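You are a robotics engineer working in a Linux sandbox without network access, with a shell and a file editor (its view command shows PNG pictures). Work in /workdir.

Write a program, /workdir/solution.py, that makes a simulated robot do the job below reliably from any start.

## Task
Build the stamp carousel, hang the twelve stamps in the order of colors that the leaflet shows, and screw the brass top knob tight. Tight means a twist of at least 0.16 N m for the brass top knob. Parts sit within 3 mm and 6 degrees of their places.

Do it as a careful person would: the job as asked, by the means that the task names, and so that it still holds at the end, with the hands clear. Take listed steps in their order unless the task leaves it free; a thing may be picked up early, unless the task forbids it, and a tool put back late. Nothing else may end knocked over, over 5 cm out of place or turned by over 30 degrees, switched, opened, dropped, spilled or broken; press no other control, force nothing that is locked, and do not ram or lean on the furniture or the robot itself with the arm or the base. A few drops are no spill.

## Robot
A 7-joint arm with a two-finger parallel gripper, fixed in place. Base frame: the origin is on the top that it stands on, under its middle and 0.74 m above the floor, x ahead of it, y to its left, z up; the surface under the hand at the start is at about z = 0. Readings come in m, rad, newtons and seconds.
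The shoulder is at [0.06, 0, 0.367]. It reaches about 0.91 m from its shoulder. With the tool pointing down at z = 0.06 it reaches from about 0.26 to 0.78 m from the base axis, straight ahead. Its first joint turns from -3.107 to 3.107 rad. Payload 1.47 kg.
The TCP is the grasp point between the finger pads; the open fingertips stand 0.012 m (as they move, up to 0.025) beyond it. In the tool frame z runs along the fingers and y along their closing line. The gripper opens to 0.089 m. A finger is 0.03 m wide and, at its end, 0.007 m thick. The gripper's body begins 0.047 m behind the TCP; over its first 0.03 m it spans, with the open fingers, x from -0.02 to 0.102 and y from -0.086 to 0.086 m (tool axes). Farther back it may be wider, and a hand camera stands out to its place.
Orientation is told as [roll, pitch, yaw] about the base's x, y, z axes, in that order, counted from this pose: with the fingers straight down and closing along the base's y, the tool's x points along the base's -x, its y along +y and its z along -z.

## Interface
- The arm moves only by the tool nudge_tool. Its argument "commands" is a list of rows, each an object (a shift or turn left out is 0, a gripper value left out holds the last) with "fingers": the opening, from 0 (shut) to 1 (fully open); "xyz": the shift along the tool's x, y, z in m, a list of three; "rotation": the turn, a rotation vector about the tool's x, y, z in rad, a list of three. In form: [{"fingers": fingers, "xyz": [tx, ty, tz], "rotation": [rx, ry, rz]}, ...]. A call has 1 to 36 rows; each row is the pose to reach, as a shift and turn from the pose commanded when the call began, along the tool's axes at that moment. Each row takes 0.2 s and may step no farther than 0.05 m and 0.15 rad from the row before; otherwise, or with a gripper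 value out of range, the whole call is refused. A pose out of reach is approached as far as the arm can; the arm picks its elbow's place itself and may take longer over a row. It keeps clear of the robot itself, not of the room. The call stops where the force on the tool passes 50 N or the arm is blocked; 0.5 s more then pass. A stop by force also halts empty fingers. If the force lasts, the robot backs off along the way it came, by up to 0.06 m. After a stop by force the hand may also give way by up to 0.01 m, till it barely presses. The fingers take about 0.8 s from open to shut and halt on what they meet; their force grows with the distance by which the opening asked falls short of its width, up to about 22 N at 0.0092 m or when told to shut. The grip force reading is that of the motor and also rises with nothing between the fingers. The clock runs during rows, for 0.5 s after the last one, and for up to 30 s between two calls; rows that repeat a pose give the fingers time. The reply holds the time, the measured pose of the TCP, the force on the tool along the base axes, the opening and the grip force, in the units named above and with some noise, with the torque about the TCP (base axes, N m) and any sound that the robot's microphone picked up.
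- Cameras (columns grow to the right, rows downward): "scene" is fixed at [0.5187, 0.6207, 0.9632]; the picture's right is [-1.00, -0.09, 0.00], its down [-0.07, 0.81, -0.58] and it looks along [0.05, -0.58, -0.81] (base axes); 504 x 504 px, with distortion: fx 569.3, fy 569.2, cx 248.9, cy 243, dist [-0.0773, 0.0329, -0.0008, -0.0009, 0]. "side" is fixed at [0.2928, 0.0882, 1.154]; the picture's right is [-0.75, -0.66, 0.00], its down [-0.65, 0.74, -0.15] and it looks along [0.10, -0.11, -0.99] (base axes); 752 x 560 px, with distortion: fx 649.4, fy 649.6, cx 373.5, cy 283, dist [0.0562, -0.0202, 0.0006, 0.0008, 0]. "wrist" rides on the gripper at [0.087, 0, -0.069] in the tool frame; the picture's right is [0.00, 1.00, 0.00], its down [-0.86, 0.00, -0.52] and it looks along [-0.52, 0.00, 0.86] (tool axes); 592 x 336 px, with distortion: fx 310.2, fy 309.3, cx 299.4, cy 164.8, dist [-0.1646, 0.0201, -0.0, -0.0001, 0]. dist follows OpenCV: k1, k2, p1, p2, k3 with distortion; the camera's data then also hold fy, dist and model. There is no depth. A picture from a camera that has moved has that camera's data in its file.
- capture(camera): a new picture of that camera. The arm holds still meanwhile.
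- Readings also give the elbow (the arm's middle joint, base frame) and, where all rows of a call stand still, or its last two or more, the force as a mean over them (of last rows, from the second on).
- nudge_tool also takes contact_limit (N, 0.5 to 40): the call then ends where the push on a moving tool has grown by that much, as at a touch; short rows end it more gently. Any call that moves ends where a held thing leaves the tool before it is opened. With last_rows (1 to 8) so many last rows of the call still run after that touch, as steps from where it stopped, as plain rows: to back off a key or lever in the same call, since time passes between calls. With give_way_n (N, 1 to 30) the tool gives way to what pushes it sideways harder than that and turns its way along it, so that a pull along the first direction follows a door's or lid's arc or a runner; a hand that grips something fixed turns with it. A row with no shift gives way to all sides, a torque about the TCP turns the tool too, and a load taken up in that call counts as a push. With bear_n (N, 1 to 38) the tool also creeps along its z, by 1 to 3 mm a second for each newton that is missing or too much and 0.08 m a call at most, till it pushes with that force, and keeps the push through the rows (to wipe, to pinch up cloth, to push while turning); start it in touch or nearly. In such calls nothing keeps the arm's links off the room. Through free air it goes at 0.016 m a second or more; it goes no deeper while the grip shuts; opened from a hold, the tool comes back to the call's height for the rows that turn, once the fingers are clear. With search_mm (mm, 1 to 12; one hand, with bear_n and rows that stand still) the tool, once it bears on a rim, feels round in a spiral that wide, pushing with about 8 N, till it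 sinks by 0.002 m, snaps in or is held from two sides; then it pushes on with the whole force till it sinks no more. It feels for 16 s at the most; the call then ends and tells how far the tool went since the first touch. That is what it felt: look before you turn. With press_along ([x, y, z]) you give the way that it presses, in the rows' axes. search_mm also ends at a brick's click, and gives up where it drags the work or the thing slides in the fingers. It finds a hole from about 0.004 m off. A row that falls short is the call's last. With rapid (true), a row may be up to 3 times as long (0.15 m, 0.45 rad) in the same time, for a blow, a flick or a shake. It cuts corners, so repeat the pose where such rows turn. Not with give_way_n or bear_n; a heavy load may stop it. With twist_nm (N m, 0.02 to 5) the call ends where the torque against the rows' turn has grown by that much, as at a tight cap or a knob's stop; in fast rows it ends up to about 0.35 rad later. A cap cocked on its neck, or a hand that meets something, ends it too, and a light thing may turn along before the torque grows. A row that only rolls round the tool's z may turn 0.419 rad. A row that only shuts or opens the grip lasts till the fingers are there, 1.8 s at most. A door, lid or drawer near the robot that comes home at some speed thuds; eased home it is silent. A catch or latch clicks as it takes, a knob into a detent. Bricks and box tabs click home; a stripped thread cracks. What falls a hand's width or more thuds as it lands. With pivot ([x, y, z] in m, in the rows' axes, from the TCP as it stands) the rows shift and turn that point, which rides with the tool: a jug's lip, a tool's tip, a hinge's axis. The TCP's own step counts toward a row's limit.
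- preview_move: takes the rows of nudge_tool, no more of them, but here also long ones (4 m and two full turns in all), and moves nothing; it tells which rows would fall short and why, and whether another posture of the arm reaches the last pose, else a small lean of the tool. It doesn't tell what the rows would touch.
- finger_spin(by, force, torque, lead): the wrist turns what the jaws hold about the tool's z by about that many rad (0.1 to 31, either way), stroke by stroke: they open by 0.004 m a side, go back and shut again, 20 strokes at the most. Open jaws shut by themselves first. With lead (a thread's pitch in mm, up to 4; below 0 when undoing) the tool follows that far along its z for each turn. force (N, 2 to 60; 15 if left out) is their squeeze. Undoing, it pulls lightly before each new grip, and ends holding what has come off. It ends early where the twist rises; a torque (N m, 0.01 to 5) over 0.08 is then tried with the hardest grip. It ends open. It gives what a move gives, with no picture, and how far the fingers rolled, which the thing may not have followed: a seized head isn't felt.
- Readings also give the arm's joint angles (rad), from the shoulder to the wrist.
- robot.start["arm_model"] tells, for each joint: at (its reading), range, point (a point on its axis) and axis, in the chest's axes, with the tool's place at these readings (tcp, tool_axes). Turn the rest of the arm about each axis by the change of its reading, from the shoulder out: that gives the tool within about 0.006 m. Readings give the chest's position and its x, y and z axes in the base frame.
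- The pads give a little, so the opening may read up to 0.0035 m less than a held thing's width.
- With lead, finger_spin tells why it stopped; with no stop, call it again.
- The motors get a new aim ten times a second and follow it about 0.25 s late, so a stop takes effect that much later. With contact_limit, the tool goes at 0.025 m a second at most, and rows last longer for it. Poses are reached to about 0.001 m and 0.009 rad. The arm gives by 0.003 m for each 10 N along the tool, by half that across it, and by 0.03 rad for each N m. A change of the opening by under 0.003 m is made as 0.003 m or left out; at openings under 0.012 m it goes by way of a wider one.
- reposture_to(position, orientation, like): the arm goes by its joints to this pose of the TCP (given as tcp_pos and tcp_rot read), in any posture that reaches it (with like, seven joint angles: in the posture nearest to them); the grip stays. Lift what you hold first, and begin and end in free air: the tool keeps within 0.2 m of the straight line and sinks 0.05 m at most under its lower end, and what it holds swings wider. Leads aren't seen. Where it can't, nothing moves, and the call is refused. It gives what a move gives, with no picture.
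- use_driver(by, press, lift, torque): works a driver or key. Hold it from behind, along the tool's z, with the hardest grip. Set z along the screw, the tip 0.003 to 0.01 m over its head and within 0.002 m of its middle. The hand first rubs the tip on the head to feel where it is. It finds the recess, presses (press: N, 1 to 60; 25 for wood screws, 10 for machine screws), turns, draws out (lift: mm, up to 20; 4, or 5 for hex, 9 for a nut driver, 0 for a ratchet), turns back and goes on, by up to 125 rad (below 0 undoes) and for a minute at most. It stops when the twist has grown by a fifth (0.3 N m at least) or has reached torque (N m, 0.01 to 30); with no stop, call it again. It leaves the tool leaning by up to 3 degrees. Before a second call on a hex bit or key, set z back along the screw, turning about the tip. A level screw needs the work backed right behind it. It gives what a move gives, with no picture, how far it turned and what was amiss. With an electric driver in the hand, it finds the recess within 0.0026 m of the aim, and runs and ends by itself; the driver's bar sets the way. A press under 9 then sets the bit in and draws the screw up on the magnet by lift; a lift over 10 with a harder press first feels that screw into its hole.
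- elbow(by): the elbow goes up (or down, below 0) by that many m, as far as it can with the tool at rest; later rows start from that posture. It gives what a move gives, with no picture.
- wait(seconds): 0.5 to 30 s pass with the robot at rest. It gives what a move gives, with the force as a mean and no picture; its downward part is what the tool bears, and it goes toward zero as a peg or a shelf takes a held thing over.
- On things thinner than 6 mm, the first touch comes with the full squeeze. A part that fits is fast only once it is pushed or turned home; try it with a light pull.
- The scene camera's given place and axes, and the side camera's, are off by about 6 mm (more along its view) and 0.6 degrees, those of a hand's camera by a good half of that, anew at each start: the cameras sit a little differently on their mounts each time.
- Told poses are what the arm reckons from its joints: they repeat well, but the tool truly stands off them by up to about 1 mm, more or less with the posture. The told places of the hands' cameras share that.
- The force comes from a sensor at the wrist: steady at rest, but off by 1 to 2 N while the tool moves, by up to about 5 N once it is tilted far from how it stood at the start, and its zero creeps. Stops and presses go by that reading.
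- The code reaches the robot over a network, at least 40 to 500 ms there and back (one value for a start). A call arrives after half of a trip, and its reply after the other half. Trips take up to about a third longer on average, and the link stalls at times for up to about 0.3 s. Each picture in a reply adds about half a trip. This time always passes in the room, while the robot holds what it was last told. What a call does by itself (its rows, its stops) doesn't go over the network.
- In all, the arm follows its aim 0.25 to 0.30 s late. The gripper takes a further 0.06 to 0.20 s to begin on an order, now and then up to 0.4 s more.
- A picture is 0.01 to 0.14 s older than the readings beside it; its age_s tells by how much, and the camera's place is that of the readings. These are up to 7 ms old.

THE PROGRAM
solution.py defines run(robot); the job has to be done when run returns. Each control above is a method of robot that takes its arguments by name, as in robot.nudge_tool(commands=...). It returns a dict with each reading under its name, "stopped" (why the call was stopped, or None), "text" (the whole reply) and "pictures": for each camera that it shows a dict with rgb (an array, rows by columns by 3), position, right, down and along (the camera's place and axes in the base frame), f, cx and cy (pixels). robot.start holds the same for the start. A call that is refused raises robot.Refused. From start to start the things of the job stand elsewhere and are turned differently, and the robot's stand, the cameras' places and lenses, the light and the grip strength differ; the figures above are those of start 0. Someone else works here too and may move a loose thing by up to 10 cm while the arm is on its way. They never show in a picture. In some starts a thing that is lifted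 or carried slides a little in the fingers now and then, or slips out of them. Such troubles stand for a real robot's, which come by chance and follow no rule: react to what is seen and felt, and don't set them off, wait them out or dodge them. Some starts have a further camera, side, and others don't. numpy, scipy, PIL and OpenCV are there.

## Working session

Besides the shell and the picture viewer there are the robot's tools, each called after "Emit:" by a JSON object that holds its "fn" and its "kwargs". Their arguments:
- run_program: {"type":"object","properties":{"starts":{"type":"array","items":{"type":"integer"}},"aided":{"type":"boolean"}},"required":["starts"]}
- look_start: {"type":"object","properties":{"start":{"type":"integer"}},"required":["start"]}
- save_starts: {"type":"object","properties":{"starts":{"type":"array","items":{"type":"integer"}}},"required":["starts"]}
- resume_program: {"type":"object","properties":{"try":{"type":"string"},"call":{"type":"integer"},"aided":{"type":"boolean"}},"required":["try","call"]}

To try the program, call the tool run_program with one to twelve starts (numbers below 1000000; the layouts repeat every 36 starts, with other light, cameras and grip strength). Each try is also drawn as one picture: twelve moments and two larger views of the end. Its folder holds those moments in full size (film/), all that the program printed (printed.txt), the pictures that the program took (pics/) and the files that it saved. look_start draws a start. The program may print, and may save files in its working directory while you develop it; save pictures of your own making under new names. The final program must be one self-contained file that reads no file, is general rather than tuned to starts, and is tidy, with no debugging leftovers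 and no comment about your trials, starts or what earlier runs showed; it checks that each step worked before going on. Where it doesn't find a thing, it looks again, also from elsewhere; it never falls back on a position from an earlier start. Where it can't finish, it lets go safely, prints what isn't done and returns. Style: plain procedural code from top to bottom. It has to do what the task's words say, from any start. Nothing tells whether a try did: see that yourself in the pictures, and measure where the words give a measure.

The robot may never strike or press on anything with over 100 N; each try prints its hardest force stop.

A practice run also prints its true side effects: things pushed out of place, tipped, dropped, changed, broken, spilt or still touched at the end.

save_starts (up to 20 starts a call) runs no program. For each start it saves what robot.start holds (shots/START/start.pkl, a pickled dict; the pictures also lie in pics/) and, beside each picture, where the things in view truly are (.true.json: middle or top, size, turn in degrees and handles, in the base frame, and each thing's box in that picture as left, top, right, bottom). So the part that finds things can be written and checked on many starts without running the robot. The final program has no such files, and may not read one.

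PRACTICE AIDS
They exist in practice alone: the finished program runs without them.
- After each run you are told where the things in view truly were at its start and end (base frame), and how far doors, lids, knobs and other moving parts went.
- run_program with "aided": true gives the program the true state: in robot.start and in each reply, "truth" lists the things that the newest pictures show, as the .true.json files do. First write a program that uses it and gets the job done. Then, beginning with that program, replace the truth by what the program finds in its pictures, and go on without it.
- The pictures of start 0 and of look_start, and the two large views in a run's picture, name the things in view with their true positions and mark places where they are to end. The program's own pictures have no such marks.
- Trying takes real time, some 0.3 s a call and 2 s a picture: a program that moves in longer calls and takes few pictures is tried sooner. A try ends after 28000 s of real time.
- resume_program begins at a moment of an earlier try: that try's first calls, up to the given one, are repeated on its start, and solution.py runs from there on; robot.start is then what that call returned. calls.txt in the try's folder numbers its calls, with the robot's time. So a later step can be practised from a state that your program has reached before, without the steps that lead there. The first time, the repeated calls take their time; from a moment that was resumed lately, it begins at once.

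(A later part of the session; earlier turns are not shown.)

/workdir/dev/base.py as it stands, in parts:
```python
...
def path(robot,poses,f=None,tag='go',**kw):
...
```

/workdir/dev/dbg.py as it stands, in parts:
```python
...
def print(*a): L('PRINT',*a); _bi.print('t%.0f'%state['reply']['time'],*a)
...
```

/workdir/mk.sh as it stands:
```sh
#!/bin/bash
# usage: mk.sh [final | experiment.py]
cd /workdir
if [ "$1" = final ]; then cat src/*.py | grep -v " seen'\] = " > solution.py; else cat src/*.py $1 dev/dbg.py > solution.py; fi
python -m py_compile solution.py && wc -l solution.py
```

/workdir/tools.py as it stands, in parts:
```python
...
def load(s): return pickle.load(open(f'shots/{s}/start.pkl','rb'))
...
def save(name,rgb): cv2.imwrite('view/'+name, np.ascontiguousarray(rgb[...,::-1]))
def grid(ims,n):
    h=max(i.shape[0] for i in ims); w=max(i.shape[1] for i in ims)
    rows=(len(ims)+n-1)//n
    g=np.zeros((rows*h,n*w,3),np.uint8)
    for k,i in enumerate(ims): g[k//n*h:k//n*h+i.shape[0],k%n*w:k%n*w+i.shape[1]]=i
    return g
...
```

```bash
cd /workdir && cat dev/e26.py; echo ------; cat dev/e25.py; echo -----; cat dev/e22.py
```

```text
# ---- experiment: the knob alone, stood on its head or dropped, then set on the bare rod
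import random as _random
_CAP=300
_MORE=['fetch','part_in_the_way']
def _stand_on_head(robot,k):
    persist(fetch,robot,k); put_down(robot); k.update(end_for_end(k))
    for _ in range(3):
        if is_upright(k): break
        plan=plan_grasp(k); travel(robot,*plan['poses'][-1],plan['opening'])
        if not grip(robot,k,*grasp_pose(k,plan['yaw'],plan['lean'])): break
        lift(robot); put_down(robot)
def _off(robot):
    line(robot,state['p']+(ROD_TOP+0.03-held_height())*UP,step=0.005,contact_limit=15)
def run(robot):
    start_up(robot); persist(get_ready,robot)
    k=part('knob'); k['seat']=0.2235; rnd=_random.Random(int(state['stand']['p'][0]*1e3))
    for n in range(4):
        try:
            if n<2:
                _stand_on_head(robot,k); print('ON HEAD',k['p'],k['R'][:,2]); k['where']='lost' if n==0 else 'table'
            else:
                persist(fetch,robot,k); home=[h for h in state['homes'] if h['kind']=='knob'][0]
                p=home['p']+0.03*heading(rnd.random()*6.3)+rnd.uniform(0.08,0.13)*UP
                p=p-max(radius_of(p)-0.66,0)*heading(azimuth(p))
                travel(robot,p,posture(azimuth(p)-1.5,rnd.uniform(-0.3,0.5))); print('DROP',p)
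                set_fingers(robot,0.04); k.update(in_world(k),where='lost')
            persist(thread,robot,k); print('THREADED',n,held_height(),lean_of(k)); _off(robot)
        except Exception as e: print('FAILED',n,e); let_go(robot)
    let_go(robot)
------


# ---- experiment: the hand itself shifts the stand, or takes a hung stamp out, to practise the checks
_CAP=420
_MORE=['fetch','part_in_the_way']
_inj={}
_mode=lambda: int(round(_inj.setdefault('x',state['homes'][0]['p'][0])*1e3))%3
_has_stayed0,_check0=has_stayed,check_stamps
def has_stayed(robot):
    kind=holding()['kind']
    if kind==('large rack','small rack','dish')[_mode()] and 'moved' not in _inj:
        _inj['moved']=True
        state['stand']['p']=state['stand']['p']+0.02*heading(_inj['x']*977); arrange()
        print('BELIEF SHIFTED with',kind)
    return _has_stayed0(robot)
def check_stamps(robot,rack):
    if rack['kind']==('small rack','large rack','none')[_mode()] and 'out' not in _inj:
        _inj['out']=True
        s=stamp_at_hand(stamps_of(rack),working_side(rack)+0.3); print('TAKE OUT',s['name'])
        take_hung_stamp(robot,s)
        line(robot,*hanging_pose(s,rack,slot_angle(s),0,0.01),step=0.004); line(robot,*hanging_pose(s,rack,slot_angle(s),0.037,0.01),step=0.004)
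        put_down(robot); print('now at',s['p'])
        s.update(where='rack',checked=True); arrange()
    return _check0(robot,rack)
-----

# ---- experiment: let parts go on purpose, to practise the recovery
import random as _random
_CAP=420
_MORE=['fetch','part_in_the_way']
_ODDS={'stamp':0.05,'knob':0.3,'large rack':0.7,'small rack':0.8,'dish':0.8}
_inj={'done':set(),'armed':None}
_lift0,_follow0=lift,follow
def lift(robot):
    h=holding(); rnd=_inj.setdefault('rng',_random.Random(int(state['stand']['p'][0]*1e3)+23))
    _inj['armed']=None
    if id(h) not in _inj['done']:
        _inj['done'].add(id(h))
        if rnd.random()<_ODDS.get(h['kind'],0.15): _inj['armed']=rnd.choice([rnd.randint(6,12),rnd.randint(6,16),rnd.randint(6,24)])
    _lift0(robot)
def follow(robot,poses,opening=None,**options):
    n=_inj['armed']
    if n is not None and holding() is not None and state.get('tag') not in ('seat_stamp','lower_to_seat','put_down'):
        if n<=len(poses):
            _inj['armed']=None; h=holding()
            _follow0(robot,poses[:n],opening,**options)
            print('DROP',h['name'],np.round(in_world(h)['p'],3))
            set_fingers(robot,GRIPS[h['kind']][0]+0.012); set_fingers(robot,0); check_grip()
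            return _follow0(robot,poses[n:],opening,**options)
        _inj['armed']-=len(poses)
    return _follow0(robot,poses,opening,**options)
```

```bash
cd /workdir && ./mk.sh dev/e26.py
```

```text
2048 solution.py
```

Emit:
{"fn": "run_program", "kwargs": {"starts": [8,2,23,30], "aided": true}}

```text
start 8: the program ran to its end; ended at 557 s after 215 calls; force stops 0; side effects: none; picture: runs/031_start8/film.png
truly, at the start (base frame, m): carousel stand middle [0.4, 0.026, 0.115], turned -153.0 degrees; long sleeve middle [0.203, -0.062, 0.029], turned -135.0 degrees; large stamp rack middle [0.675, 0.251, 0.014], turned -130.0 degrees; red stamp middle [0.197, -0.243, 0.032], turned -135.0 degrees; orange stamp middle [0.284, -0.243, 0.032], turned -135.0 degrees; yellow stamp middle [0.24, -0.112, 0.032], turned -135.0 degrees; green stamp middle [0.328, -0.112, 0.032], turned -135.0 degrees; teal stamp middle [0.153, -0.199, 0.032], turned -135.0 degrees; blue stamp middle [0.372, -0.156, 0.032], turned -135.0 degrees; purple stamp middle [0.24, -0.199, 0.032], turned -135.0 degrees; pink stamp middle [0.24, -0.287, 0.032], turned -135.0 degrees; long sleeve middle [0.146, -0.118, 0.029], turned -135.0 degrees; small stamp rack middle [0.49, 0.22, 0.014], turned -130.0 degrees; black stamp middle [0.328, -0.199, 0.032], turned -135.0 degrees; white stamp middle [0.197, -0.156, 0.032], turned -135.0 degrees; brown stamp middle [0.284, -0.156, 0.032], turned -135.0 degrees
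truly, at the end (base frame, m): carousel stand middle [0.4, 0.027, 0.115], turned -153.0 degrees; long sleeve middle [0.203, -0.062, 0.029], turned -135.0 degrees; large stamp rack middle [0.676, 0.251, 0.014], turned -130.0 degrees; red stamp middle [0.197, -0.243, 0.032], turned -135.0 degrees; orange stamp middle [0.284, -0.243, 0.032], turned -135.0 degrees; yellow stamp middle [0.24, -0.112, 0.032], turned -135.0 degrees; green stamp middle [0.328, -0.112, 0.032], turned -135.0 degrees; teal stamp middle [0.153, -0.199, 0.032], turned -135.0 degrees; blue stamp middle [0.372, -0.156, 0.032], turned -135.0 degrees; purple stamp middle [0.24, -0.199, 0.032], turned -135.0 degrees; pink stamp middle [0.24, -0.287, 0.032], turned -135.0 degrees; long sleeve middle [0.146, -0.118, 0.029], turned -135.0 degrees; small stamp rack middle [0.49, 0.22, 0.014], turned -130.0 degrees; black stamp middle [0.328, -0.199, 0.032], turned -135.0 degrees; white stamp middle [0.197, -0.156, 0.032], turned -135.0 degrees; brown stamp middle [0.284, -0.156, 0.032], turned -135.0 degrees
t192 ON HEAD [0.3423 0.2286 0.0138] [ 0.9409 -0.3387  0.0012]
t240 THREADED 0 0.22366110638582848 0.7375356188627099
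t324 ON HEAD [0.3441 0.2291 0.014 ] [ 0.9402 -0.3406  0.0028]
t392 Trying again: the knob didn't go down to its seat.
t434 THREADED 1 0.2246791111794845 0.7292788709993513
t441 DROP [0.5804 0.406  0.0967]
t480 THREADED 2 0.22171898758463082 0.017120028684775128
t487 DROP [0.5686 0.3694 0.123 ]
t488 ['heard: thud']
t530 THREADED 3 0.2213596813200784 -0.0012557793071030928

start 2: the program ran to its end; ended at 635 s after 233 calls; force stops 0; side effects: none; picture: runs/031_start2/film.png
truly, at the start (base frame, m): carousel stand middle [0.314, -0.335, 0.115], turned -174.0 degrees; long sleeve middle [0.1, -0.237, 0.029], turned -180.0 degrees; large stamp rack middle [0.675, -0.392, 0.014], turned -180.0 degrees; red stamp middle [-0.033, -0.361, 0.032], turned -180.0 degrees; orange stamp middle [0.029, -0.423, 0.032], turned -180.0 degrees; yellow stamp middle [0.091, -0.299, 0.032], turned -180.0 degrees; green stamp middle [0.153, -0.361, 0.032], turned -180.0 degrees; teal stamp middle [-0.033, -0.299, 0.032], turned -180.0 degrees; blue stamp middle [0.153, -0.423, 0.032], turned -180.0 degrees; purple stamp middle [0.029, -0.361, 0.032], turned -180.0 degrees; pink stamp middle [-0.033, -0.423, 0.032], turned -180.0 degrees; long sleeve middle [0.02, -0.237, 0.029], turned -180.0 degrees; small stamp rack middle [0.532, -0.27, 0.014], turned -180.0 degrees; black stamp middle [0.091, -0.423, 0.032], turned -180.0 degrees; white stamp middle [0.029, -0.299, 0.032], turned -180.0 degrees; brown stamp middle [0.091, -0.361, 0.032], turned -180.0 degrees
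truly, at the end (base frame, m): carousel stand middle [0.314, -0.334, 0.115], turned -173.0 degrees; long sleeve middle [0.1, -0.237, 0.029], turned -180.0 degrees; large stamp rack middle [0.675, -0.392, 0.014], turned -180.0 degrees; red stamp middle [-0.033, -0.361, 0.032], turned -180.0 degrees; orange stamp middle [0.029, -0.423, 0.032], turned -180.0 degrees; yellow stamp middle [0.091, -0.299, 0.032], turned -180.0 degrees; green stamp middle [0.153, -0.361, 0.032], turned -180.0 degrees; teal stamp middle [-0.033, -0.299, 0.032], turned -180.0 degrees; blue stamp middle [0.153, -0.423, 0.032], turned -180.0 degrees; purple stamp middle [0.029, -0.361, 0.032], turned -180.0 degrees; pink stamp middle [-0.033, -0.423, 0.032], turned -180.0 degrees; long sleeve middle [0.02, -0.237, 0.029], turned -180.0 degrees; small stamp rack middle [0.532, -0.27, 0.014], turned -180.0 degrees; black stamp middle [0.091, -0.423, 0.032], turned -180.0 degrees; white stamp middle [0.029, -0.299, 0.032], turned -180.0 degrees; brown stamp middle [0.091, -0.361, 0.032], turned -180.0 degrees
t190 ON HEAD [ 0.399  -0.1404  0.014 ] [-0.8669 -0.4985 -0.0038]
t288 THREADED 0 0.2263584762591238 0.7249644476313841
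t378 ON HEAD [ 0.3992 -0.1404  0.014 ] [-0.8653 -0.5013  0.0012]
t387 Trying again: the knob slipped out of the fingers.
t443 THREADED 1 0.22310356557098177 -0.002000003999995927
t450 DROP [ 0.6876 -0.2044  0.0896]
t523 THREADED 2 0.2229242737168443 0.7253540547170352
t529 DROP [ 0.6687 -0.2551  0.0957]
t607 THREADED 3 0.22285756849857832 0.7206740756215878

start 23: the program ran to its end; ended at 1486 s after 564 calls; force stops 0; side effects: none; picture: runs/031_start23/film.png
truly, at the start (base frame, m): carousel stand middle [0.503, 0.117, 0.115], turned -138.0 degrees; long sleeve middle [0.274, 0.009, 0.029], turned -135.0 degrees; large stamp rack middle [0.78, 0.312, 0.014], turned -139.0 degrees; red stamp middle [0.267, -0.173, 0.032], turned -135.0 degrees; orange stamp middle [0.355, -0.173, 0.032], turned -135.0 degrees; yellow stamp middle [0.311, -0.041, 0.032], turned -135.0 degrees; green stamp middle [0.399, -0.041, 0.032], turned -135.0 degrees; teal stamp middle [0.223, -0.129, 0.032], turned -135.0 degrees; blue stamp middle [0.443, -0.085, 0.032], turned -135.0 degrees; purple stamp middle [0.311, -0.129, 0.032], turned -135.0 degrees; pink stamp middle [0.311, -0.216, 0.032], turned -135.0 degrees; long sleeve middle [0.217, -0.047, 0.029], turned -135.0 degrees; small stamp rack middle [0.592, 0.311, 0.014], turned -139.0 degrees; black stamp middle [0.399, -0.129, 0.032], turned -135.0 degrees; white stamp middle [0.267, -0.085, 0.032], turned -135.0 degrees; brown stamp middle [0.355, -0.085, 0.032], turned -135.0 degrees
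truly, at the end (base frame, m): carousel stand middle [0.499, 0.118, 0.115], turned -137.0 degrees; long sleeve middle [0.275, 0.009, 0.029], turned -135.0 degrees; large stamp rack middle [0.782, 0.313, 0.014], turned -140.0 degrees; red stamp middle [0.268, -0.173, 0.032], turned -135.0 degrees; orange stamp middle [0.355, -0.173, 0.032], turned -135.0 degrees; yellow stamp middle [0.312, -0.041, 0.032], turned -135.0 degrees; green stamp middle [0.399, -0.042, 0.032], turned -135.0 degrees; teal stamp middle [0.224, -0.129, 0.032], turned -135.0 degrees; blue stamp middle [0.443, -0.086, 0.032], turned -135.0 degrees; purple stamp middle [0.312, -0.129, 0.032], turned -135.0 degrees; pink stamp middle [0.311, -0.217, 0.032], turned -135.0 degrees; long sleeve middle [0.218, -0.047, 0.029], turned -135.0 degrees; small stamp rack middle [0.305, 0.296, 0.01], turned 148.0 degrees; black stamp middle [0.399, -0.129, 0.032], turned -135.0 degrees; white stamp middle [0.268, -0.085, 0.032], turned -135.0 degrees; brown stamp middle [0.355, -0.085, 0.032], turned -135.0 degrees
t221 ON HEAD [0.3501 0.2675 0.0139] [ 0.0899 -0.9959  0.0002]
t273 THREADED 0 0.22294465020139742 0.7288600224958222
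t362 ON HEAD [0.3497 0.2674 0.0139] [ 0.0872 -0.9962 -0.0019]
t430 THREADED 1 0.22372027835069025 0.7228293746122185
t436 DROP [0.608  0.3678 0.1154]
t508 THREADED 2 0.22166754375238668 0.7174336558052162
t514 DROP [0.6173 0.3535 0.1008]
t553 Trying again: the small rack slipped out of the fingers.
t1234 Trying again: the knob can't be gripped as its place needs.
t1291 Trying again: the knob didn't go down to its seat.
t1323 Trying again: the knob slipped out of the fingers.
t1458 THREADED 3 0.2221126841652652 0.7309622240765388

start 30: the program ran to its end; ended at 680 s after 254 calls; force stops 0; side effects: none; picture: runs/031_start30/film.png
truly, at the start (base frame, m): carousel stand middle [0.397, -0.361, 0.115], turned 168.0 degrees; long sleeve middle [0.2, -0.237, 0.029], turned -180.0 degrees; large stamp rack middle [0.75, -0.393, 0.014], turned 161.0 degrees; red stamp middle [0.067, -0.361, 0.032], turned -180.0 degrees; orange stamp middle [0.129, -0.423, 0.032], turned -180.0 degrees; yellow stamp middle [0.191, -0.299, 0.032], turned -180.0 degrees; green stamp middle [0.253, -0.361, 0.032], turned -180.0 degrees; teal stamp middle [0.067, -0.299, 0.032], turned -180.0 degrees; blue stamp middle [0.253, -0.423, 0.032], turned -180.0 degrees; purple stamp middle [0.129, -0.361, 0.032], turned -180.0 degrees; pink stamp middle [0.067, -0.423, 0.032], turned -180.0 degrees; long sleeve middle [0.12, -0.237, 0.029], turned -180.0 degrees; small stamp rack middle [0.656, -0.23, 0.014], turned 161.0 degrees; black stamp middle [0.191, -0.423, 0.032], turned -180.0 degrees; white stamp middle [0.129, -0.299, 0.032], turned -180.0 degrees; brown stamp middle [0.191, -0.361, 0.032], turned -180.0 degrees
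truly, at the end (base frame, m): carousel stand middle [0.397, -0.361, 0.115], turned 169.0 degrees; long sleeve middle [0.2, -0.237, 0.029], turned -180.0 degrees; large stamp rack middle [0.751, -0.394, 0.014], turned 160.0 degrees; red stamp middle [0.067, -0.361, 0.032], turned -180.0 degrees; orange stamp middle [0.129, -0.423, 0.032], turned -180.0 degrees; yellow stamp middle [0.191, -0.299, 0.032], turned -180.0 degrees; green stamp middle [0.253, -0.361, 0.032], turned -180.0 degrees; teal stamp middle [0.067, -0.299, 0.032], turned -180.0 degrees; blue stamp middle [0.253, -0.423, 0.032], turned -180.0 degrees; purple stamp middle [0.129, -0.361, 0.032], turned -180.0 degrees; pink stamp middle [0.067, -0.423, 0.032], turned -180.0 degrees; long sleeve middle [0.12, -0.237, 0.029], turned -180.0 degrees; small stamp rack middle [0.655, -0.234, 0.014], turned 159.0 degrees; black stamp middle [0.191, -0.423, 0.032], turned -180.0 degrees; white stamp middle [0.129, -0.299, 0.032], turned -180.0 degrees; brown stamp middle [0.191, -0.361, 0.032], turned -180.0 degrees
t187 ON HEAD [ 0.4216 -0.1501  0.014 ] [-0.6803 -0.7329 -0.0038]
t280 THREADED 0 0.2234882398728507 0.7253250401400912
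t362 ON HEAD [ 0.4203 -0.1495  0.014 ] [-0.6849 -0.7286  0.0036]
t426 Trying again: the knob didn't go down to its seat.
t558 THREADED 1 0.2228681181208491 0.73469696320459
t564 DROP [ 0.6829 -0.2181  0.1054]
t604 THREADED 2 0.22402651504837434 0.23274357257895004
t610 DROP [ 0.6871 -0.2058  0.1199]
t656 THREADED 3 0.22468643301812455 0.17377970739673396
```

```bash
cd /workdir && awk '/PRINT Trying again: the small rack slipped/{f=1} f' runs/031_start23/log.txt | grep -E '^(>|<|PRINT)' | grep -vE 'restore_posture|> *lift|> *release' | cut -c1-230 | head -120
```

```text
PRINT Trying again: the small rack slipped out of the fingers.
> thread knob@[0.606  0.3449 0.0204]
>> fetch knob@[0.606  0.3449 0.0204]
>>> pick knob@[0.606  0.3449 0.0204]
>>>> plan_grasp knob@[0.606  0.3449 0.0204]
<<<< plan_grasp {'cost': 9.676, 'yaw': 1.927, 'lean': 0.65, 'opening': 0.04, 'room': 0.007} part seen: 0.9339 [-0.0004  0.0004  0.0001]
>>>> hunt knob@[0.6065 0.3506 0.0202]
<<<< hunt  part seen: 0.8445 [-0.0039 -0.0025  0.0032] 1 stray seen: knob@[0.5904 0.3126 0.0033] 0.8534 knob@[0.5903 0.3131 0.004 ] 0.6598 [0. 0. 1.]
>>>> plan_grasp knob@[0.5903 0.3131 0.004 ]
<<<< plan_grasp {'cost': 0.015, 'yaw': -1.117, 'lean': 0.0, 'opening': 0.046, 'room': 0.04}
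>>>> hunt knob@[0.5903 0.3131 0.004 ]
<<<< hunt  part seen: 0.9370 [0.0001 0.     0.    ] 1 stray seen: knob@[0.5907 0.3125 0.0034] 0.8428 knob@[0.5903 0.3132 0.004 ] 0.6666 [0. 0. 1.]
>>>> plan_grasp knob@[0.5903 0.3132 0.004 ]
<<<< plan_grasp {'cost': 0.075, 'yaw': -0.816, 'lean': 0.0, 'opening': 0.046, 'room': 0.04}
>>>> hunt knob@[0.5903 0.3132 0.004 ]
<<<< hunt  part seen: 0.8959 [-0.0002  0.0001 -0.    ] 1 stray seen: knob@[0.5901 0.3127 0.0034] 0.8640 knob@[0.5899 0.3137 0.0231] 0.6607 [ 0.0072 -0.0103 -0.9999]
>>>> plan_grasp knob@[0.5899 0.3137 0.0231]
<<<< plan_grasp {'cost': 16.913, 'yaw': -2.616, 'lean': -0.95, 'opening': 0.04, 'room': 0.027}
<<<< lift  part seen: 0.8935 [ 0.001  -0.0005  0.0014]
<<< pick True
>>> put_down
>>> pick knob@[0.3507 0.2672 0.0142]
>>>> plan_grasp knob@[0.3507 0.2672 0.0142]
<<<< plan_grasp {'cost': 1.65, 'yaw': -1.478, 'lean': -0.85, 'opening': 0.04, 'room': 0.02}
>>>> hunt knob@[0.3507 0.2672 0.0142]
<<<< hunt  part seen: 0.2798 [0.0077 0.0164 0.0088] 1 stray seen: knob@[0.347  0.016  0.0275] 0.6190 2 stray seen: knob@[0.4255 0.1402 0.018 ] 0.4824 3 stray seen: knob@[0.3168 0.3412 0.018 ] 0.4751 4 stray seen: knob@[0.5888 0.37
>>>> plan_grasp knob@[0.5926 0.3842 0.015 ]
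<<<< plan_grasp {'cost': 14.317, 'yaw': -2.015, 'lean': -0.55, 'opening': 0.04, 'room': 0.029}
<<<< lift  part seen: 0.8700 [ 0.0016 -0.0007  0.0008]
<<< pick True
>>> put_down
>>> pick knob@[0.3502 0.2671 0.014 ]
>>>> plan_grasp knob@[0.3502 0.2671 0.014 ]
<<<< plan_grasp {'cost': 1.614, 'yaw': -1.48, 'lean': -0.85, 'opening': 0.04, 'room': 0.02}
>>>> hunt knob@[0.3502 0.2671 0.014 ]
<<<< hunt  1 stray seen: knob@[0.3934 0.0652 0.018 ] 0.6848 2 stray seen: knob@[0.3469 0.0165 0.0275] 0.6742 knob@[0.3918 0.0481 0.0132] 0.8175 [-0.9893  0.1457 -0.006 ]
>>>> plan_grasp knob@[0.3918 0.0481 0.0132]
<<<< plan_grasp {'cost': 24.395, 'yaw': 4.566, 'lean': 0.05, 'opening': 0.035, 'room': 0.019}
<<<< lift  part seen: 0.7798 [ 0.0001 -0.      0.    ]
<<< pick True
>>> put_down
>>> pick knob@[0.363  0.257  0.0139]
>>>> plan_grasp knob@[0.363  0.257  0.0139]
<<<< plan_grasp {'cost': 2.297, 'yaw': -3.053, 'lean': -0.75, 'opening': 0.04, 'room': 0.023}
>>>> hunt knob@[0.363  0.257  0.0139]
<<<< hunt  3 stray seen: knob@[0.5455 0.1703 0.018 ] 0.4934 4 stray seen: knob@[0.4118 0.1528 0.0174] 0.8417 knob@[0.4214 0.1632 0.0134] 0.7128 [-0.6642 -0.7475 -0.0091]
>>>> plan_grasp knob@[0.4214 0.1632 0.0134]
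<<<< plan_grasp {'cost': 25.142, 'yaw': 2.415, 'lean': -0.95, 'opening': 0.035, 'room': 0.016}
<<<< lift  part seen: 0.8122 [ 0.0014 -0.0008  0.002 ]
<<< pick True
>>> put_down
>>> pick knob@[0.3397 0.2547 0.0138]
>>>> plan_grasp knob@[0.3397 0.2547 0.0138]
<<<< plan_grasp {'cost': 1.743, 'yaw': 0.097, 'lean': -0.85, 'opening': 0.04, 'room': 0.02}
>>>> hunt knob@[0.3397 0.2547 0.0138]
<<<< hunt  1 stray seen: knob@[0.3818 0.2561 0.0043] 0.9297 knob@[0.3816 0.2571 0.0229] 0.9105 [-0.0013 -0.0055 -1.    ]
>>>> plan_grasp knob@[0.3816 0.2571 0.0229]
<<<< plan_grasp {'cost': 16.566, 'yaw': -1.576, 'lean': -0.95, 'opening': 0.04, 'room': 0.027}
<<<< lift  part seen: 0.8759 [ 0.0012 -0.      0.0016]
<<< pick True
>>> put_down
>>> pick knob@[0.3509 0.2676 0.014 ]
>>>> plan_grasp knob@[0.3509 0.2676 0.014 ]
<<<< plan_grasp {'cost': 1.632, 'yaw': -1.483, 'lean': -0.85, 'opening': 0.04, 'room': 0.02}
>>>> hunt knob@[0.3509 0.2676 0.014 ]
<<<< hunt  part seen: 0.1416 [-0.0049 -0.0152 -0.0056] 1 stray seen: knob@[0.3476 0.0152 0.0275] 0.7237 2 stray seen: knob@[0.5022 0.2042 0.0177] 0.7132 knob@[0.5098 0.2103 0.0132] 0.6888 [-0.5786 -0.8155 -0.0115]
>>>> plan_grasp knob@[0.5098 0.2103 0.0132]
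<<<< plan_grasp {'cost': 17.684, 'yaw': -1.988, 'lean': 0.65, 'opening': 0.04, 'room': 0.003}
<<<< lift  part seen: 0.8775 [-0.001   0.0007  0.0009]
<<< pick True
>>> put_down
>>> pick knob@[0.3504 0.2675 0.0147]
>>>> plan_grasp knob@[0.3504 0.2675 0.0147]
<<<< plan_grasp {'cost': 1.681, 'yaw': -1.489, 'lean': -0.85, 'opening': 0.04, 'room': 0.02}
>>>> hunt knob@[0.3504 0.2675 0.0147]
<<<< hunt  part seen: 0.2281 [-0.0047 -0.0145 -0.0053] 1 stray seen: knob@[0.3706 0.2329 0.0272] 0.9584 knob@[0.3701 0.2301 0.0231] 0.9476 [ 0.0082 -0.0115 -0.9999]
>>>> plan_grasp knob@[0.3701 0.2301 0.0231]
<<<< plan_grasp {'cost': 16.534, 'yaw': -1.462, 'lean': -0.95, 'opening': 0.04, 'room': 0.027}
<<<< lift  part seen: 0.8633 [0.0009 0.     0.0014]
<<< pick True
>>> put_down
>>> pick knob@[0.35   0.2672 0.014 ]
>>>> plan_grasp knob@[0.35   0.2672 0.014 ]
<<<< plan_grasp {'cost': 1.619, 'yaw': -1.483, 'lean': -0.85, 'opening': 0.04, 'room': 0.02}
>>>> hunt knob@[0.35   0.2672 0.014 ]
<<<< hunt  part seen: 0.1767 [-0.0002  0.0009 -0.0002] 1 stray seen: knob@[0.3478 0.0155 0.0275] 0.7345 2 stray seen: knob@[0.4443 0.2043 0.0179] 0.5434 knob@[0.4677 0.2032 0.0133] 0.7495 [-0.6768 -0.7362 -0.0033]
>>>> plan_grasp knob@[0.4677 0.2032 0.0133]
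<<<< plan_grasp {'cost': 25.129, 'yaw': 2.398, 'lean': -0.95, 'opening': 0.035, 'room': 0.01}
<<<< lift  part seen: 0.7393 [ 0.0015 -0.001   0.0019]
<<< pick True
>>> put_down
>>> pick knob@[0.3406 0.2538 0.0138]
>>>> plan_grasp knob@[0.3406 0.2538 0.0138]
<<<< plan_grasp {'cost': 1.735, 'yaw': 0.09, 'lean': -0.85, 'opening': 0.04, 'room': 0.02}
>>>> hunt knob@[0.3406 0.2538 0.0138]
<<<< hunt  1 stray seen: knob@[0.37   0.2579 0.0044] 0.9382 knob@[0.3703 0.2583 0.004 ] 0.9032 [-0.  0.  1.]
>>>> plan_grasp knob@[0.3703 0.2583 0.004 ]
<<<< plan_grasp {'cost': 0.015, 'yaw': -0.956, 'lean': 0.0, 'opening': 0.046, 'room': 0.04}
<<<< lift  part seen: 0.8973 [-0.      0.0001 -0.    ]
<<< pick True
PRINT Trying again: the knob can't be gripped as its place needs.
> thread knob@[-0.0002  0.      0.0288]
>> fetch knob@[-0.0002  0.      0.0288]
>> has_stayed
<< has_stayed True -1.4 stand seen: 0.8558 [-0.0027 -0.001   0.    ]
>> lower_to_seat 0.2235
<< lower_to_seat True
>> put_down
<<< release  seat seen: 0.0101 [-0.0002  0.0017  0.2336]
>> measure_rod
<< measure_rod  rod seen: 0.8738 0.8722 [-0. -0.  0.] [0.4973 0.1183 0.    ]
PRINT Trying again: the knob didn't go down to its seat.
> thread knob@[0.3983 0.2939 0.    ]
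>> fetch knob@[0.3983 0.2939 0.    ]
>>> pick knob@[0.3983 0.2939 0.    ]
>>>> hunt knob@[0.3983 0.2939 0.    ]
<<<< hunt  1 stray seen: knob@[0.3983 0.2928 0.0041] 0.9715 knob@[0.3984 0.2939 0.0232] 0.9510 [ 0.005  -0.0108 -0.9999]
>>>> plan_grasp knob@[0.3984 0.2939 0.0232]
<<<< plan_grasp {'cost': 16.628, 'yaw': -1.685, 'lean': -0.95, 'opening': 0.04, 'room': 0.027}
PRINT Trying again: the knob slipped out of the fingers.
```

```bash
cd /workdir && cat dev/show.py; grep -nE 'picture v|<<<< hunt|PRINT|>>> put_down' runs/031_start23/log.txt | awk '/small rack slipped/{f=1} f' | cut -c1-150 | head -150
```

```text
import sys; sys.path.insert(0,'/workdir')
from tools import *
run=glob.glob('runs/%s'%sys.argv[1])[0]; ims=[]
ids=[]
for a in sys.argv[2].split(','):
    ids+= list(range(int(a.split('-')[0]),int(a.split('-')[1])+1)) if '-' in a else [int(a)]
k=float(sys.argv[4]) if len(sys.argv)>4 else 1
for i in ids:
    p=pickle.load(open(f'{run}/v{i:03d}.pkl','rb')); p['rgb']=p['rgb'] if p['rgb'].ndim==3 else cv2.imdecode(p['rgb'],1); im=cv2.resize(p['rgb'],None,fx=k,fy=k,interpolation=cv2.INTER_AREA if k<1 else cv2.INTER_CUBIC); cv2.putText(im,f"{i} {p['tag']}",(5,15),0,.5,(0,255,0)); ims.append(im)
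save('a.png',grid(ims,int(sys.argv[3]) if len(sys.argv)>3 else 3))
335:PRINT Trying again: the small rack slipped out of the fingers.
344:   [202] picture v040 wrist 
350:   [207] picture v041 wrist 
352:   [209] picture v042 wrist 
354:   [211] picture v043 wrist 
356:   [213] picture v044 wrist 
357:<<<< hunt  part seen: 0.8445 [-0.0039 -0.0025  0.0032] 1 stray seen: knob@[0.5904 0.3126 0.0033] 0.8534 knob@[0.5903 0.3131 0.004 ] 0.6598 [0. 0. 
361:   [215] picture v045 wrist 
367:   [220] picture v046 wrist 
369:   [222] picture v047 wrist 
371:   [224] picture v048 wrist 
373:   [226] picture v049 wrist 
374:<<<< hunt  part seen: 0.9370 [0.0001 0.     0.    ] 1 stray seen: knob@[0.5907 0.3125 0.0034] 0.8428 knob@[0.5903 0.3132 0.004 ] 0.6666 [0. 0. 1.]
378:   [228] picture v050 wrist 
384:   [233] picture v051 wrist 
386:   [235] picture v052 wrist 
388:   [237] picture v053 wrist 
390:   [239] picture v054 wrist 
391:<<<< hunt  part seen: 0.8959 [-0.0002  0.0001 -0.    ] 1 stray seen: knob@[0.5901 0.3127 0.0034] 0.8640 knob@[0.5899 0.3137 0.0231] 0.6607 [ 0.007
395:   [241] picture v055 wrist 
402:>>> put_down
412:   [250] picture v056 wrist 
415:   [252] picture v057 wrist 
417:   [254] picture v058 wrist 
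419:   [256] picture v059 wrist 
421:   [258] picture v060 wrist 
423:   [260] picture v061 wrist 
425:   [262] picture v062 wrist 
427:   [264] picture v063 wrist 
429:   [266] picture v064 wrist 
431:   [268] picture v065 wrist 
433:   [270] picture v066 wrist 
435:   [272] picture v067 wrist 
437:   [274] picture v068 wrist 
438:<<<< hunt  part seen: 0.2798 [0.0077 0.0164 0.0088] 1 stray seen: knob@[0.347  0.016  0.0275] 0.6190 2 stray seen: knob@[0.4255 0.1402 0.018 ] 0.4
442:   [276] picture v069 wrist 
449:>>> put_down
463:   [288] picture v070 wrist 
471:   [293] picture v071 wrist 
477:   [298] picture v072 wrist 
479:   [300] picture v073 wrist 
481:   [302] picture v074 wrist 
483:   [304] picture v075 wrist 
485:   [306] picture v076 wrist 
486:<<<< hunt  1 stray seen: knob@[0.3934 0.0652 0.018 ] 0.6848 2 stray seen: knob@[0.3469 0.0165 0.0275] 0.6742 knob@[0.3918 0.0481 0.0132] 0.8175 [-
490:   [308] picture v077 wrist 
497:>>> put_down
507:   [317] picture v078 wrist 
510:   [319] picture v079 wrist 
517:   [324] picture v080 wrist 
519:   [326] picture v081 wrist 
521:   [328] picture v082 wrist 
523:   [330] picture v083 wrist 
525:   [332] picture v084 wrist 
532:   [337] picture v085 wrist 
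534:   [339] picture v086 wrist 
536:   [341] picture v087 wrist 
538:   [343] picture v088 wrist 
540:   [345] picture v089 wrist 
542:   [347] picture v090 wrist 
543:<<<< hunt  3 stray seen: knob@[0.5455 0.1703 0.018 ] 0.4934 4 stray seen: knob@[0.4118 0.1528 0.0174] 0.8417 knob@[0.4214 0.1632 0.0134] 0.7128 [-
547:   [349] picture v091 wrist 
554:>>> put_down
564:   [358] picture v092 wrist 
567:   [360] picture v093 wrist 
574:   [365] picture v094 wrist 
576:   [367] picture v095 wrist 
578:   [369] picture v096 wrist 
579:<<<< hunt  1 stray seen: knob@[0.3818 0.2561 0.0043] 0.9297 knob@[0.3816 0.2571 0.0229] 0.9105 [-0.0013 -0.0055 -1.    ]
583:   [371] picture v097 wrist 
590:>>> put_down
600:   [380] picture v098 wrist 
603:   [382] picture v099 wrist 
605:   [384] picture v100 wrist 
607:   [386] picture v101 wrist 
609:   [388] picture v102 wrist 
611:   [390] picture v103 wrist 
613:   [392] picture v104 wrist 
614:<<<< hunt  part seen: 0.1416 [-0.0049 -0.0152 -0.0056] 1 stray seen: knob@[0.3476 0.0152 0.0275] 0.7237 2 stray seen: knob@[0.5022 0.2042 0.0177] 
622:   [397] picture v105 wrist 
629:>>> put_down
639:   [406] picture v106 wrist 
642:   [408] picture v107 wrist 
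644:   [410] picture v108 wrist 
646:   [412] picture v109 wrist 
648:   [414] picture v110 wrist 
649:<<<< hunt  part seen: 0.2281 [-0.0047 -0.0145 -0.0053] 1 stray seen: knob@[0.3706 0.2329 0.0272] 0.9584 knob@[0.3701 0.2301 0.0231] 0.9476 [ 0.008
653:   [416] picture v111 wrist 
660:>>> put_down
670:   [425] picture v112 wrist 
673:   [427] picture v113 wrist 
675:   [429] picture v114 wrist 
677:   [431] picture v115 wrist 
679:   [433] picture v116 wrist 
681:   [435] picture v117 wrist 
683:   [437] picture v118 wrist 
684:<<<< hunt  part seen: 0.1767 [-0.0002  0.0009 -0.0002] 1 stray seen: knob@[0.3478 0.0155 0.0275] 0.7345 2 stray seen: knob@[0.4443 0.2043 0.0179] 
694:   [444] picture v119 wrist 
701:>>> put_down
711:   [453] picture v120 wrist 
719:   [458] picture v121 wrist 
721:   [460] picture v122 wrist 
723:   [462] picture v123 wrist 
725:   [464] picture v124 wrist 
726:<<<< hunt  1 stray seen: knob@[0.37   0.2579 0.0044] 0.9382 knob@[0.3703 0.2583 0.004 ] 0.9032 [-0.  0.  1.]
730:   [466] picture v125 wrist 
737:PRINT Trying again: the knob can't be gripped as its place needs.
742:   [471] picture v126 wrist 
766:   [488] picture v127 wrist 
768:   [490] picture v128 wrist 
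770:PRINT Trying again: the knob didn't go down to its seat.
776:   [492] picture v129 wrist 
778:   [494] picture v130 wrist 
780:   [496] picture v131 wrist 
782:   [498] picture v132 wrist 
783:<<<< hunt  1 stray seen: knob@[0.3983 0.2928 0.0041] 0.9715 knob@[0.3984 0.2939 0.0232] 0.9510 [ 0.005  -0.0108 -0.9999]
787:   [500] picture v133 wrist 
792:PRINT Trying again: the knob slipped out of the fingers.
805:   [510] picture v134 wrist 
807:   [512] picture v135 wrist 
814:   [518] picture v136 wrist 
816:   [520] picture v137 wrist 
818:   [522] picture v138 wrist 
820:   [524] picture v139 wrist 
822:   [526] picture v140 wrist 
824:   [528] picture v141 wrist 
826:   [530] picture v142 wrist 
828:   [532] picture v143 wrist 
835:   [537] picture v144 wrist 
837:   [539] picture v145 wrist 
839:   [541] picture v146 wrist 
841:   [543] picture v147 wrist 
842:<<<< hunt  5 stray seen: knob@[0.4172 0.308  0.0175] 0.8275 knob@[0.4282 0.3182 0.0136] 0.6960 [-0.7795 -0.6264 -0.0074]
846:   [545] picture v148 wrist 
855:   [550] picture v149 wrist 
868:PRINT THREADED 3 0.2221126841652652 0.7309622240765388
```

```bash
cd /workdir && grep -hE '^<+ hunt|^>+ hunt' runs/030_*/log.txt | cut -c1-260
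```

```text
>>> hunt stamp for slot 3 of the large rack@[0.2983 0.1917 0.0538]
<<< hunt  part seen: 0.8236 [-0.      0.0001  0.    ] 1 stray seen: stamp@[0.2992 0.1921 0.0037] 0.7878 stamp@[0.2988 0.1924 0.004 ] 0.7316 [0. 0. 1.] colour seen: 0.0237 stamp for slot 3 of the large rack
>>> hunt small rack@[0.2143 0.6242 0.1446]
<<< hunt  1 stray seen: small rack@[0.2354 0.5995 0.0036] 0.9640 small rack@[0.2354 0.5998 0.004 ] 0.9349 [0. 0. 1.]
>>> hunt stamp for slot 3 of the large rack@[ 0.345  -0.0759  0.004 ]
<<< hunt  part seen: 0.7934 [ 0.0001 -0.0001 -0.    ] 1 stray seen: stamp@[ 0.2809 -0.0699  0.004 ] 0.8811 stamp@[ 0.2809 -0.0698  0.004 ] 0.7908 [0. 0. 1.] colour seen: 0.1605 stamp for slot 3 of the large rack
>>> hunt long sleeve@[0.5339 0.0611 0.2638]
<<< hunt  1 stray seen: long sleeve@[0.4921 0.1574 0.0135] 0.9425 long sleeve@[0.4574 0.1917 0.0098] 0.8889 [ 0.7131 -0.7011 -0.0081]
>>> hunt stamp for slot 6 of the large rack@[ 0.478  -0.1183  0.004 ]
<<< hunt  part seen: 0.7680 [ 0.0007  0.0001 -0.0001] 1 stray seen: stamp@[ 0.4485 -0.11    0.0037] 0.8486 stamp@[ 0.4485 -0.109   0.004 ] 0.8171 [0. 0. 1.] colour seen: 0.0657 stamp for slot 6 of the large rack
>>> hunt stamp for slot 4 of the small rack@[0.2994 0.2541 0.004 ]
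<<< hunt  part seen: 0.7751 [-0.0009  0.0003  0.0002] 1 stray seen: stamp@[0.3816 0.2262 0.0041] 0.7726 stamp@[0.3835 0.226  0.004 ] 0.6914 [0. 0. 1.] colour seen: 0.0234 stamp for slot 4 of the small rack
>>> hunt stamp for slot 5 of the large rack@[ 0.2236 -0.2     0.004 ]
<<< hunt  part seen: 0.7324 [-0.0006  0.001   0.0001] 1 stray seen: stamp@[ 0.1758 -0.1598  0.0035] 0.7524 stamp@[ 0.1775 -0.1598  0.004 ] 0.7004 [0. 0. 1.] colour seen: 0.1064 stamp for slot 5 of the large rack
>>> hunt stamp for slot 4 of the small rack@[ 0.2536 -0.2988  0.004 ]
<<< hunt  part seen: 0.7438 [ 0.0002  0.0001 -0.    ] 1 stray seen: stamp@[ 0.1729 -0.2641  0.0042] 0.8331 stamp@[ 0.1725 -0.2642  0.004 ] 0.7338 [0. 0. 1.] colour seen: 0.0695 stamp for slot 4 of the small rack
```

```bash
cd /workdir && cat > dev/crop.py <<'EOF'
import sys; sys.path.insert(0,'/workdir')
from tools import *
run=glob.glob('runs/%s'%sys.argv[1])[0]; ims=[]
for a in sys.argv[2].split(','):
    i=int(a)
    p=pickle.load(open(f'{run}/v{i:03d}.pkl','rb')); rgb=cv2.imdecode(p['rgb'],1)
    T=[t for t in (p['truth'] or []) if 'knob' in t['name']]
    if T:
        b=T[0]['box']; c=(int((b[0]+b[2])/2),int((b[1]+b[3])/2)); print(i,{k:v for k,v in T[0].items() if k!='box'})
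    else: c=(299,190)
    im=cv2.resize(cv2.getRectSubPix(rgb,(100,100),c),None,fx=3,fy=3,interpolation=cv2.INTER_CUBIC); cv2.putText(im,f"{i} {p['tag']}",(5,15),0,.5,(0,255,0)); ims.append(im)
save('a.png',grid(ims,int(sys.argv[3])))
EOF
python dev/crop.py 031_start23 43,44,53,54,95,96,109,110,123,124,131,132,75,76,103,104 4
```

```text
(no output)
```

View /workdir/view/a.png

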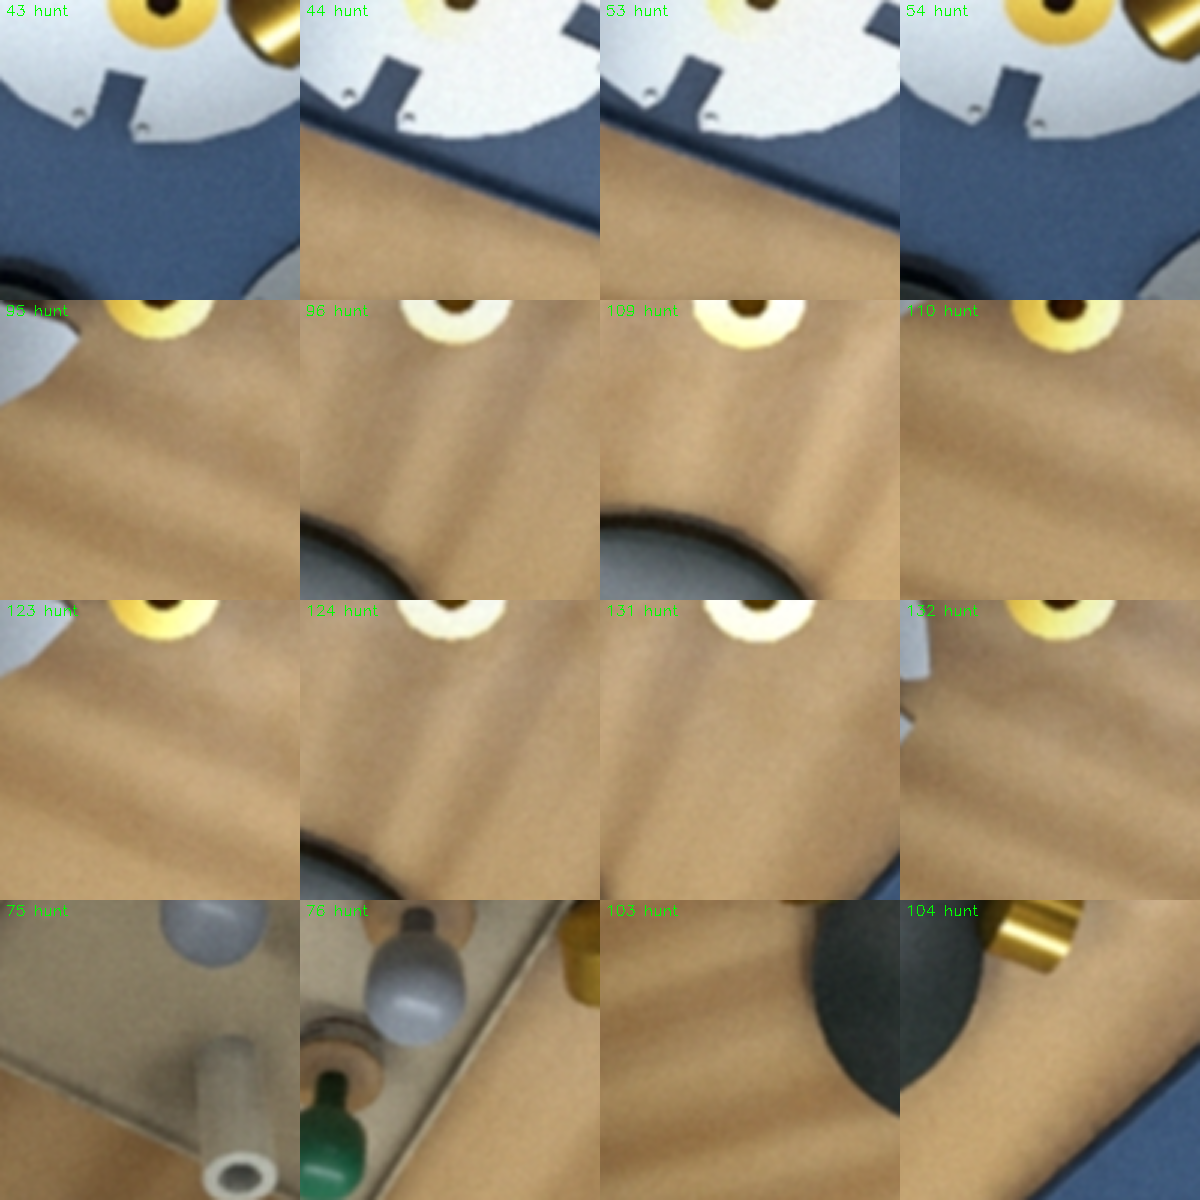

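```bash
cd /workdir && sed -i 's/else: c=(299,190)/else: c=(299,130)/' dev/crop.py && python dev/crop.py 031_start23 40,43,55,56,95,96,109,110,123,124,131,132,69,105,111,119 4; sed -n '583,602p;653,672p' runs/031_start23/log.txt | cut -c1-220
```

```text
   [371] picture v097 wrist 
   [372] nudge17 t987 [0.3817, 0.2468, 0.0386] [-0.0, 0.95, -1.58] F [-0.1, -1.4, 0.0] w 0.0396 q [0.2, 0.6, 0.0, 2.4, 1.8, 0.9, -3.0]
   [373] nudge1 t989 [0.3815, 0.2466, 0.0387] [-0.0, 0.95, -1.58] F [-0.6, -1.5, 0.2] w 0.0276 q [0.2, 0.6, 0.0, 2.4, 1.8, 0.9, -3.0]
>>>> lift
   [374] nudge6 t991 [0.3808, 0.2462, 0.1037] [-0.0, 0.95, -1.58] F [-0.2, -1.4, -1.6] w 0.0276 q [0.2, 0.4, 0.0, 2.5, 1.7, 0.9, -2.8]
<<<< lift  part seen: 0.8759 [ 0.0012 -0.      0.0016]
<<< pick True
>>> put_down
   [375] nudge16 t996 [0.3497, 0.2839, 0.0572] [0.0, -0.62, -1.48] F [0.6, 1.2, -0.7] w 0.0276 q [1.2, 0.7, -0.2, 2.0, -0.3, 1.0, -0.4]
   [376] nudge12 t998 [0.3495, 0.2833, 0.0493] [0.0, -0.62, -1.48] F [0.4, 1.2, 0.5] w 0.0276 q [1.1, 0.7, -0.2, 2.0, -0.3, 1.0, -0.4] stopped in row 4: touch
>>>> release table
   [377] nudge1 t999 [0.3494, 0.2826, 0.049] [0.0, -0.62, -1.48] F [0.4, 0.9, 0.0] w 0.0389 q [1.1, 0.7, -0.2, 2.0, -0.3, 1.0, -0.4]
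   [378] nudge6 t1001 [0.3463, 0.3178, 0.0989] [-0.0, -0.62, -1.48] F [0.5, 1.0, 0.4] w 0.0389 q [1.2, 0.6, -0.2, 1.9, -0.3, 1.1, -0.5]
>>> pick knob@[0.3509 0.2676 0.014 ]
>>>> plan_grasp knob@[0.3509 0.2676 0.014 ]
<<<< plan_grasp {'cost': 1.632, 'yaw': -1.483, 'lean': -0.85, 'opening': 0.04, 'room': 0.02}
   [379] nudge15 t1005 [0.3583, 0.1873, 0.0779] [0.0, 0.85, -1.48] F [-0.2, -1.2, -0.5] w 0.0389 q [0.1, 0.4, 0.1, 2.6, 1.5, 0.8, -2.9]
   [380] picture v098 wrist 
>>>> hunt knob@[0.3509 0.2676 0.014 ]
   [381] nudge10 t1009 [0.3663, 0.3271, 0.2343] [-0.0, -0.05, -1.78] F [0.2, 0.1, 0.4] w 0.0888 q [0.5, 0.1, 0.3, 2.2, -0.1, 0.9, -0.5]
   [416] picture v111 wrist 
   [417] nudge17 t1103 [0.3711, 0.2192, 0.0382] [-0.0, 0.95, -1.46] F [-0.2, -1.3, -0.5] w 0.0396 q [0.1, 0.6, 0.1, 2.4, 1.5, 0.9, -3.0]
   [418] nudge1 t1105 [0.3712, 0.2192, 0.0383] [-0.0, 0.95, -1.46] F [-0.3, -1.6, 0.0] w 0.0281 q [0.1, 0.6, 0.1, 2.4, 1.5, 0.9, -3.0]
>>>> lift
   [419] nudge6 t1107 [0.3709, 0.2189, 0.1034] [-0.0, 0.95, -1.46] F [-0.1, -1.3, -1.5] w 0.0281 q [0.1, 0.4, 0.1, 2.5, 1.5, 0.9, -2.8]
<<<< lift  part seen: 0.8633 [0.0009 0.     0.0014]
<<< pick True
>>> put_down
   [420] nudge16 t1112 [0.3488, 0.2824, 0.0566] [-0.0, -0.62, -1.48] F [0.7, 0.9, -0.8] w 0.0281 q [1.0, 0.7, -0.1, 2.0, -0.4, 1.0, -0.4]
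   [421] nudge12 t1114 [0.3487, 0.2824, 0.0491] [-0.01, -0.62, -1.48] F [0.4, 1.2, 0.6] w 0.0281 q [1.0, 0.7, -0.1, 2.0, -0.4, 1.0, -0.4] stopped in row 5: touch
>>>> release table
   [422] nudge1 t1115 [0.3486, 0.2824, 0.049] [0.0, -0.61, -1.48] F [0.6, 0.7, 0.2] w 0.0391 q [1.0, 0.7, -0.1, 2.0, -0.4, 1.0, -0.4]
   [423] nudge6 t1117 [0.3453, 0.3168, 0.0984] [0.0, -0.61, -1.48] F [0.6, 1.1, -0.2] w 0.0391 q [1.1, 0.6, -0.1, 1.9, -0.4, 1.1, -0.4]
>>> pick knob@[0.35   0.2672 0.014 ]
>>>> plan_grasp knob@[0.35   0.2672 0.014 ]
<<<< plan_grasp {'cost': 1.619, 'yaw': -1.483, 'lean': -0.85, 'opening': 0.04, 'room': 0.02}
   [424] nudge14 t1121 [0.358, 0.1872, 0.0787] [0.0, 0.85, -1.48] F [0.0, -1.2, -0.3] w 0.0391 q [-0.1, 0.4, 0.2, 2.6, 1.4, 0.8, -2.9]
   [425] picture v112 wrist 
>>>> hunt knob@[0.35   0.2672 0.014 ]
   [426] nudge10 t1124 [0.3649, 0.3272, 0.2348] [0.0, -0.06, -1.78] F [0.1, 0.2, -0.2] w 0.0888 q [0.4, 0.1, 0.5, 2.2, -0.1, 0.9, -0.5]
```

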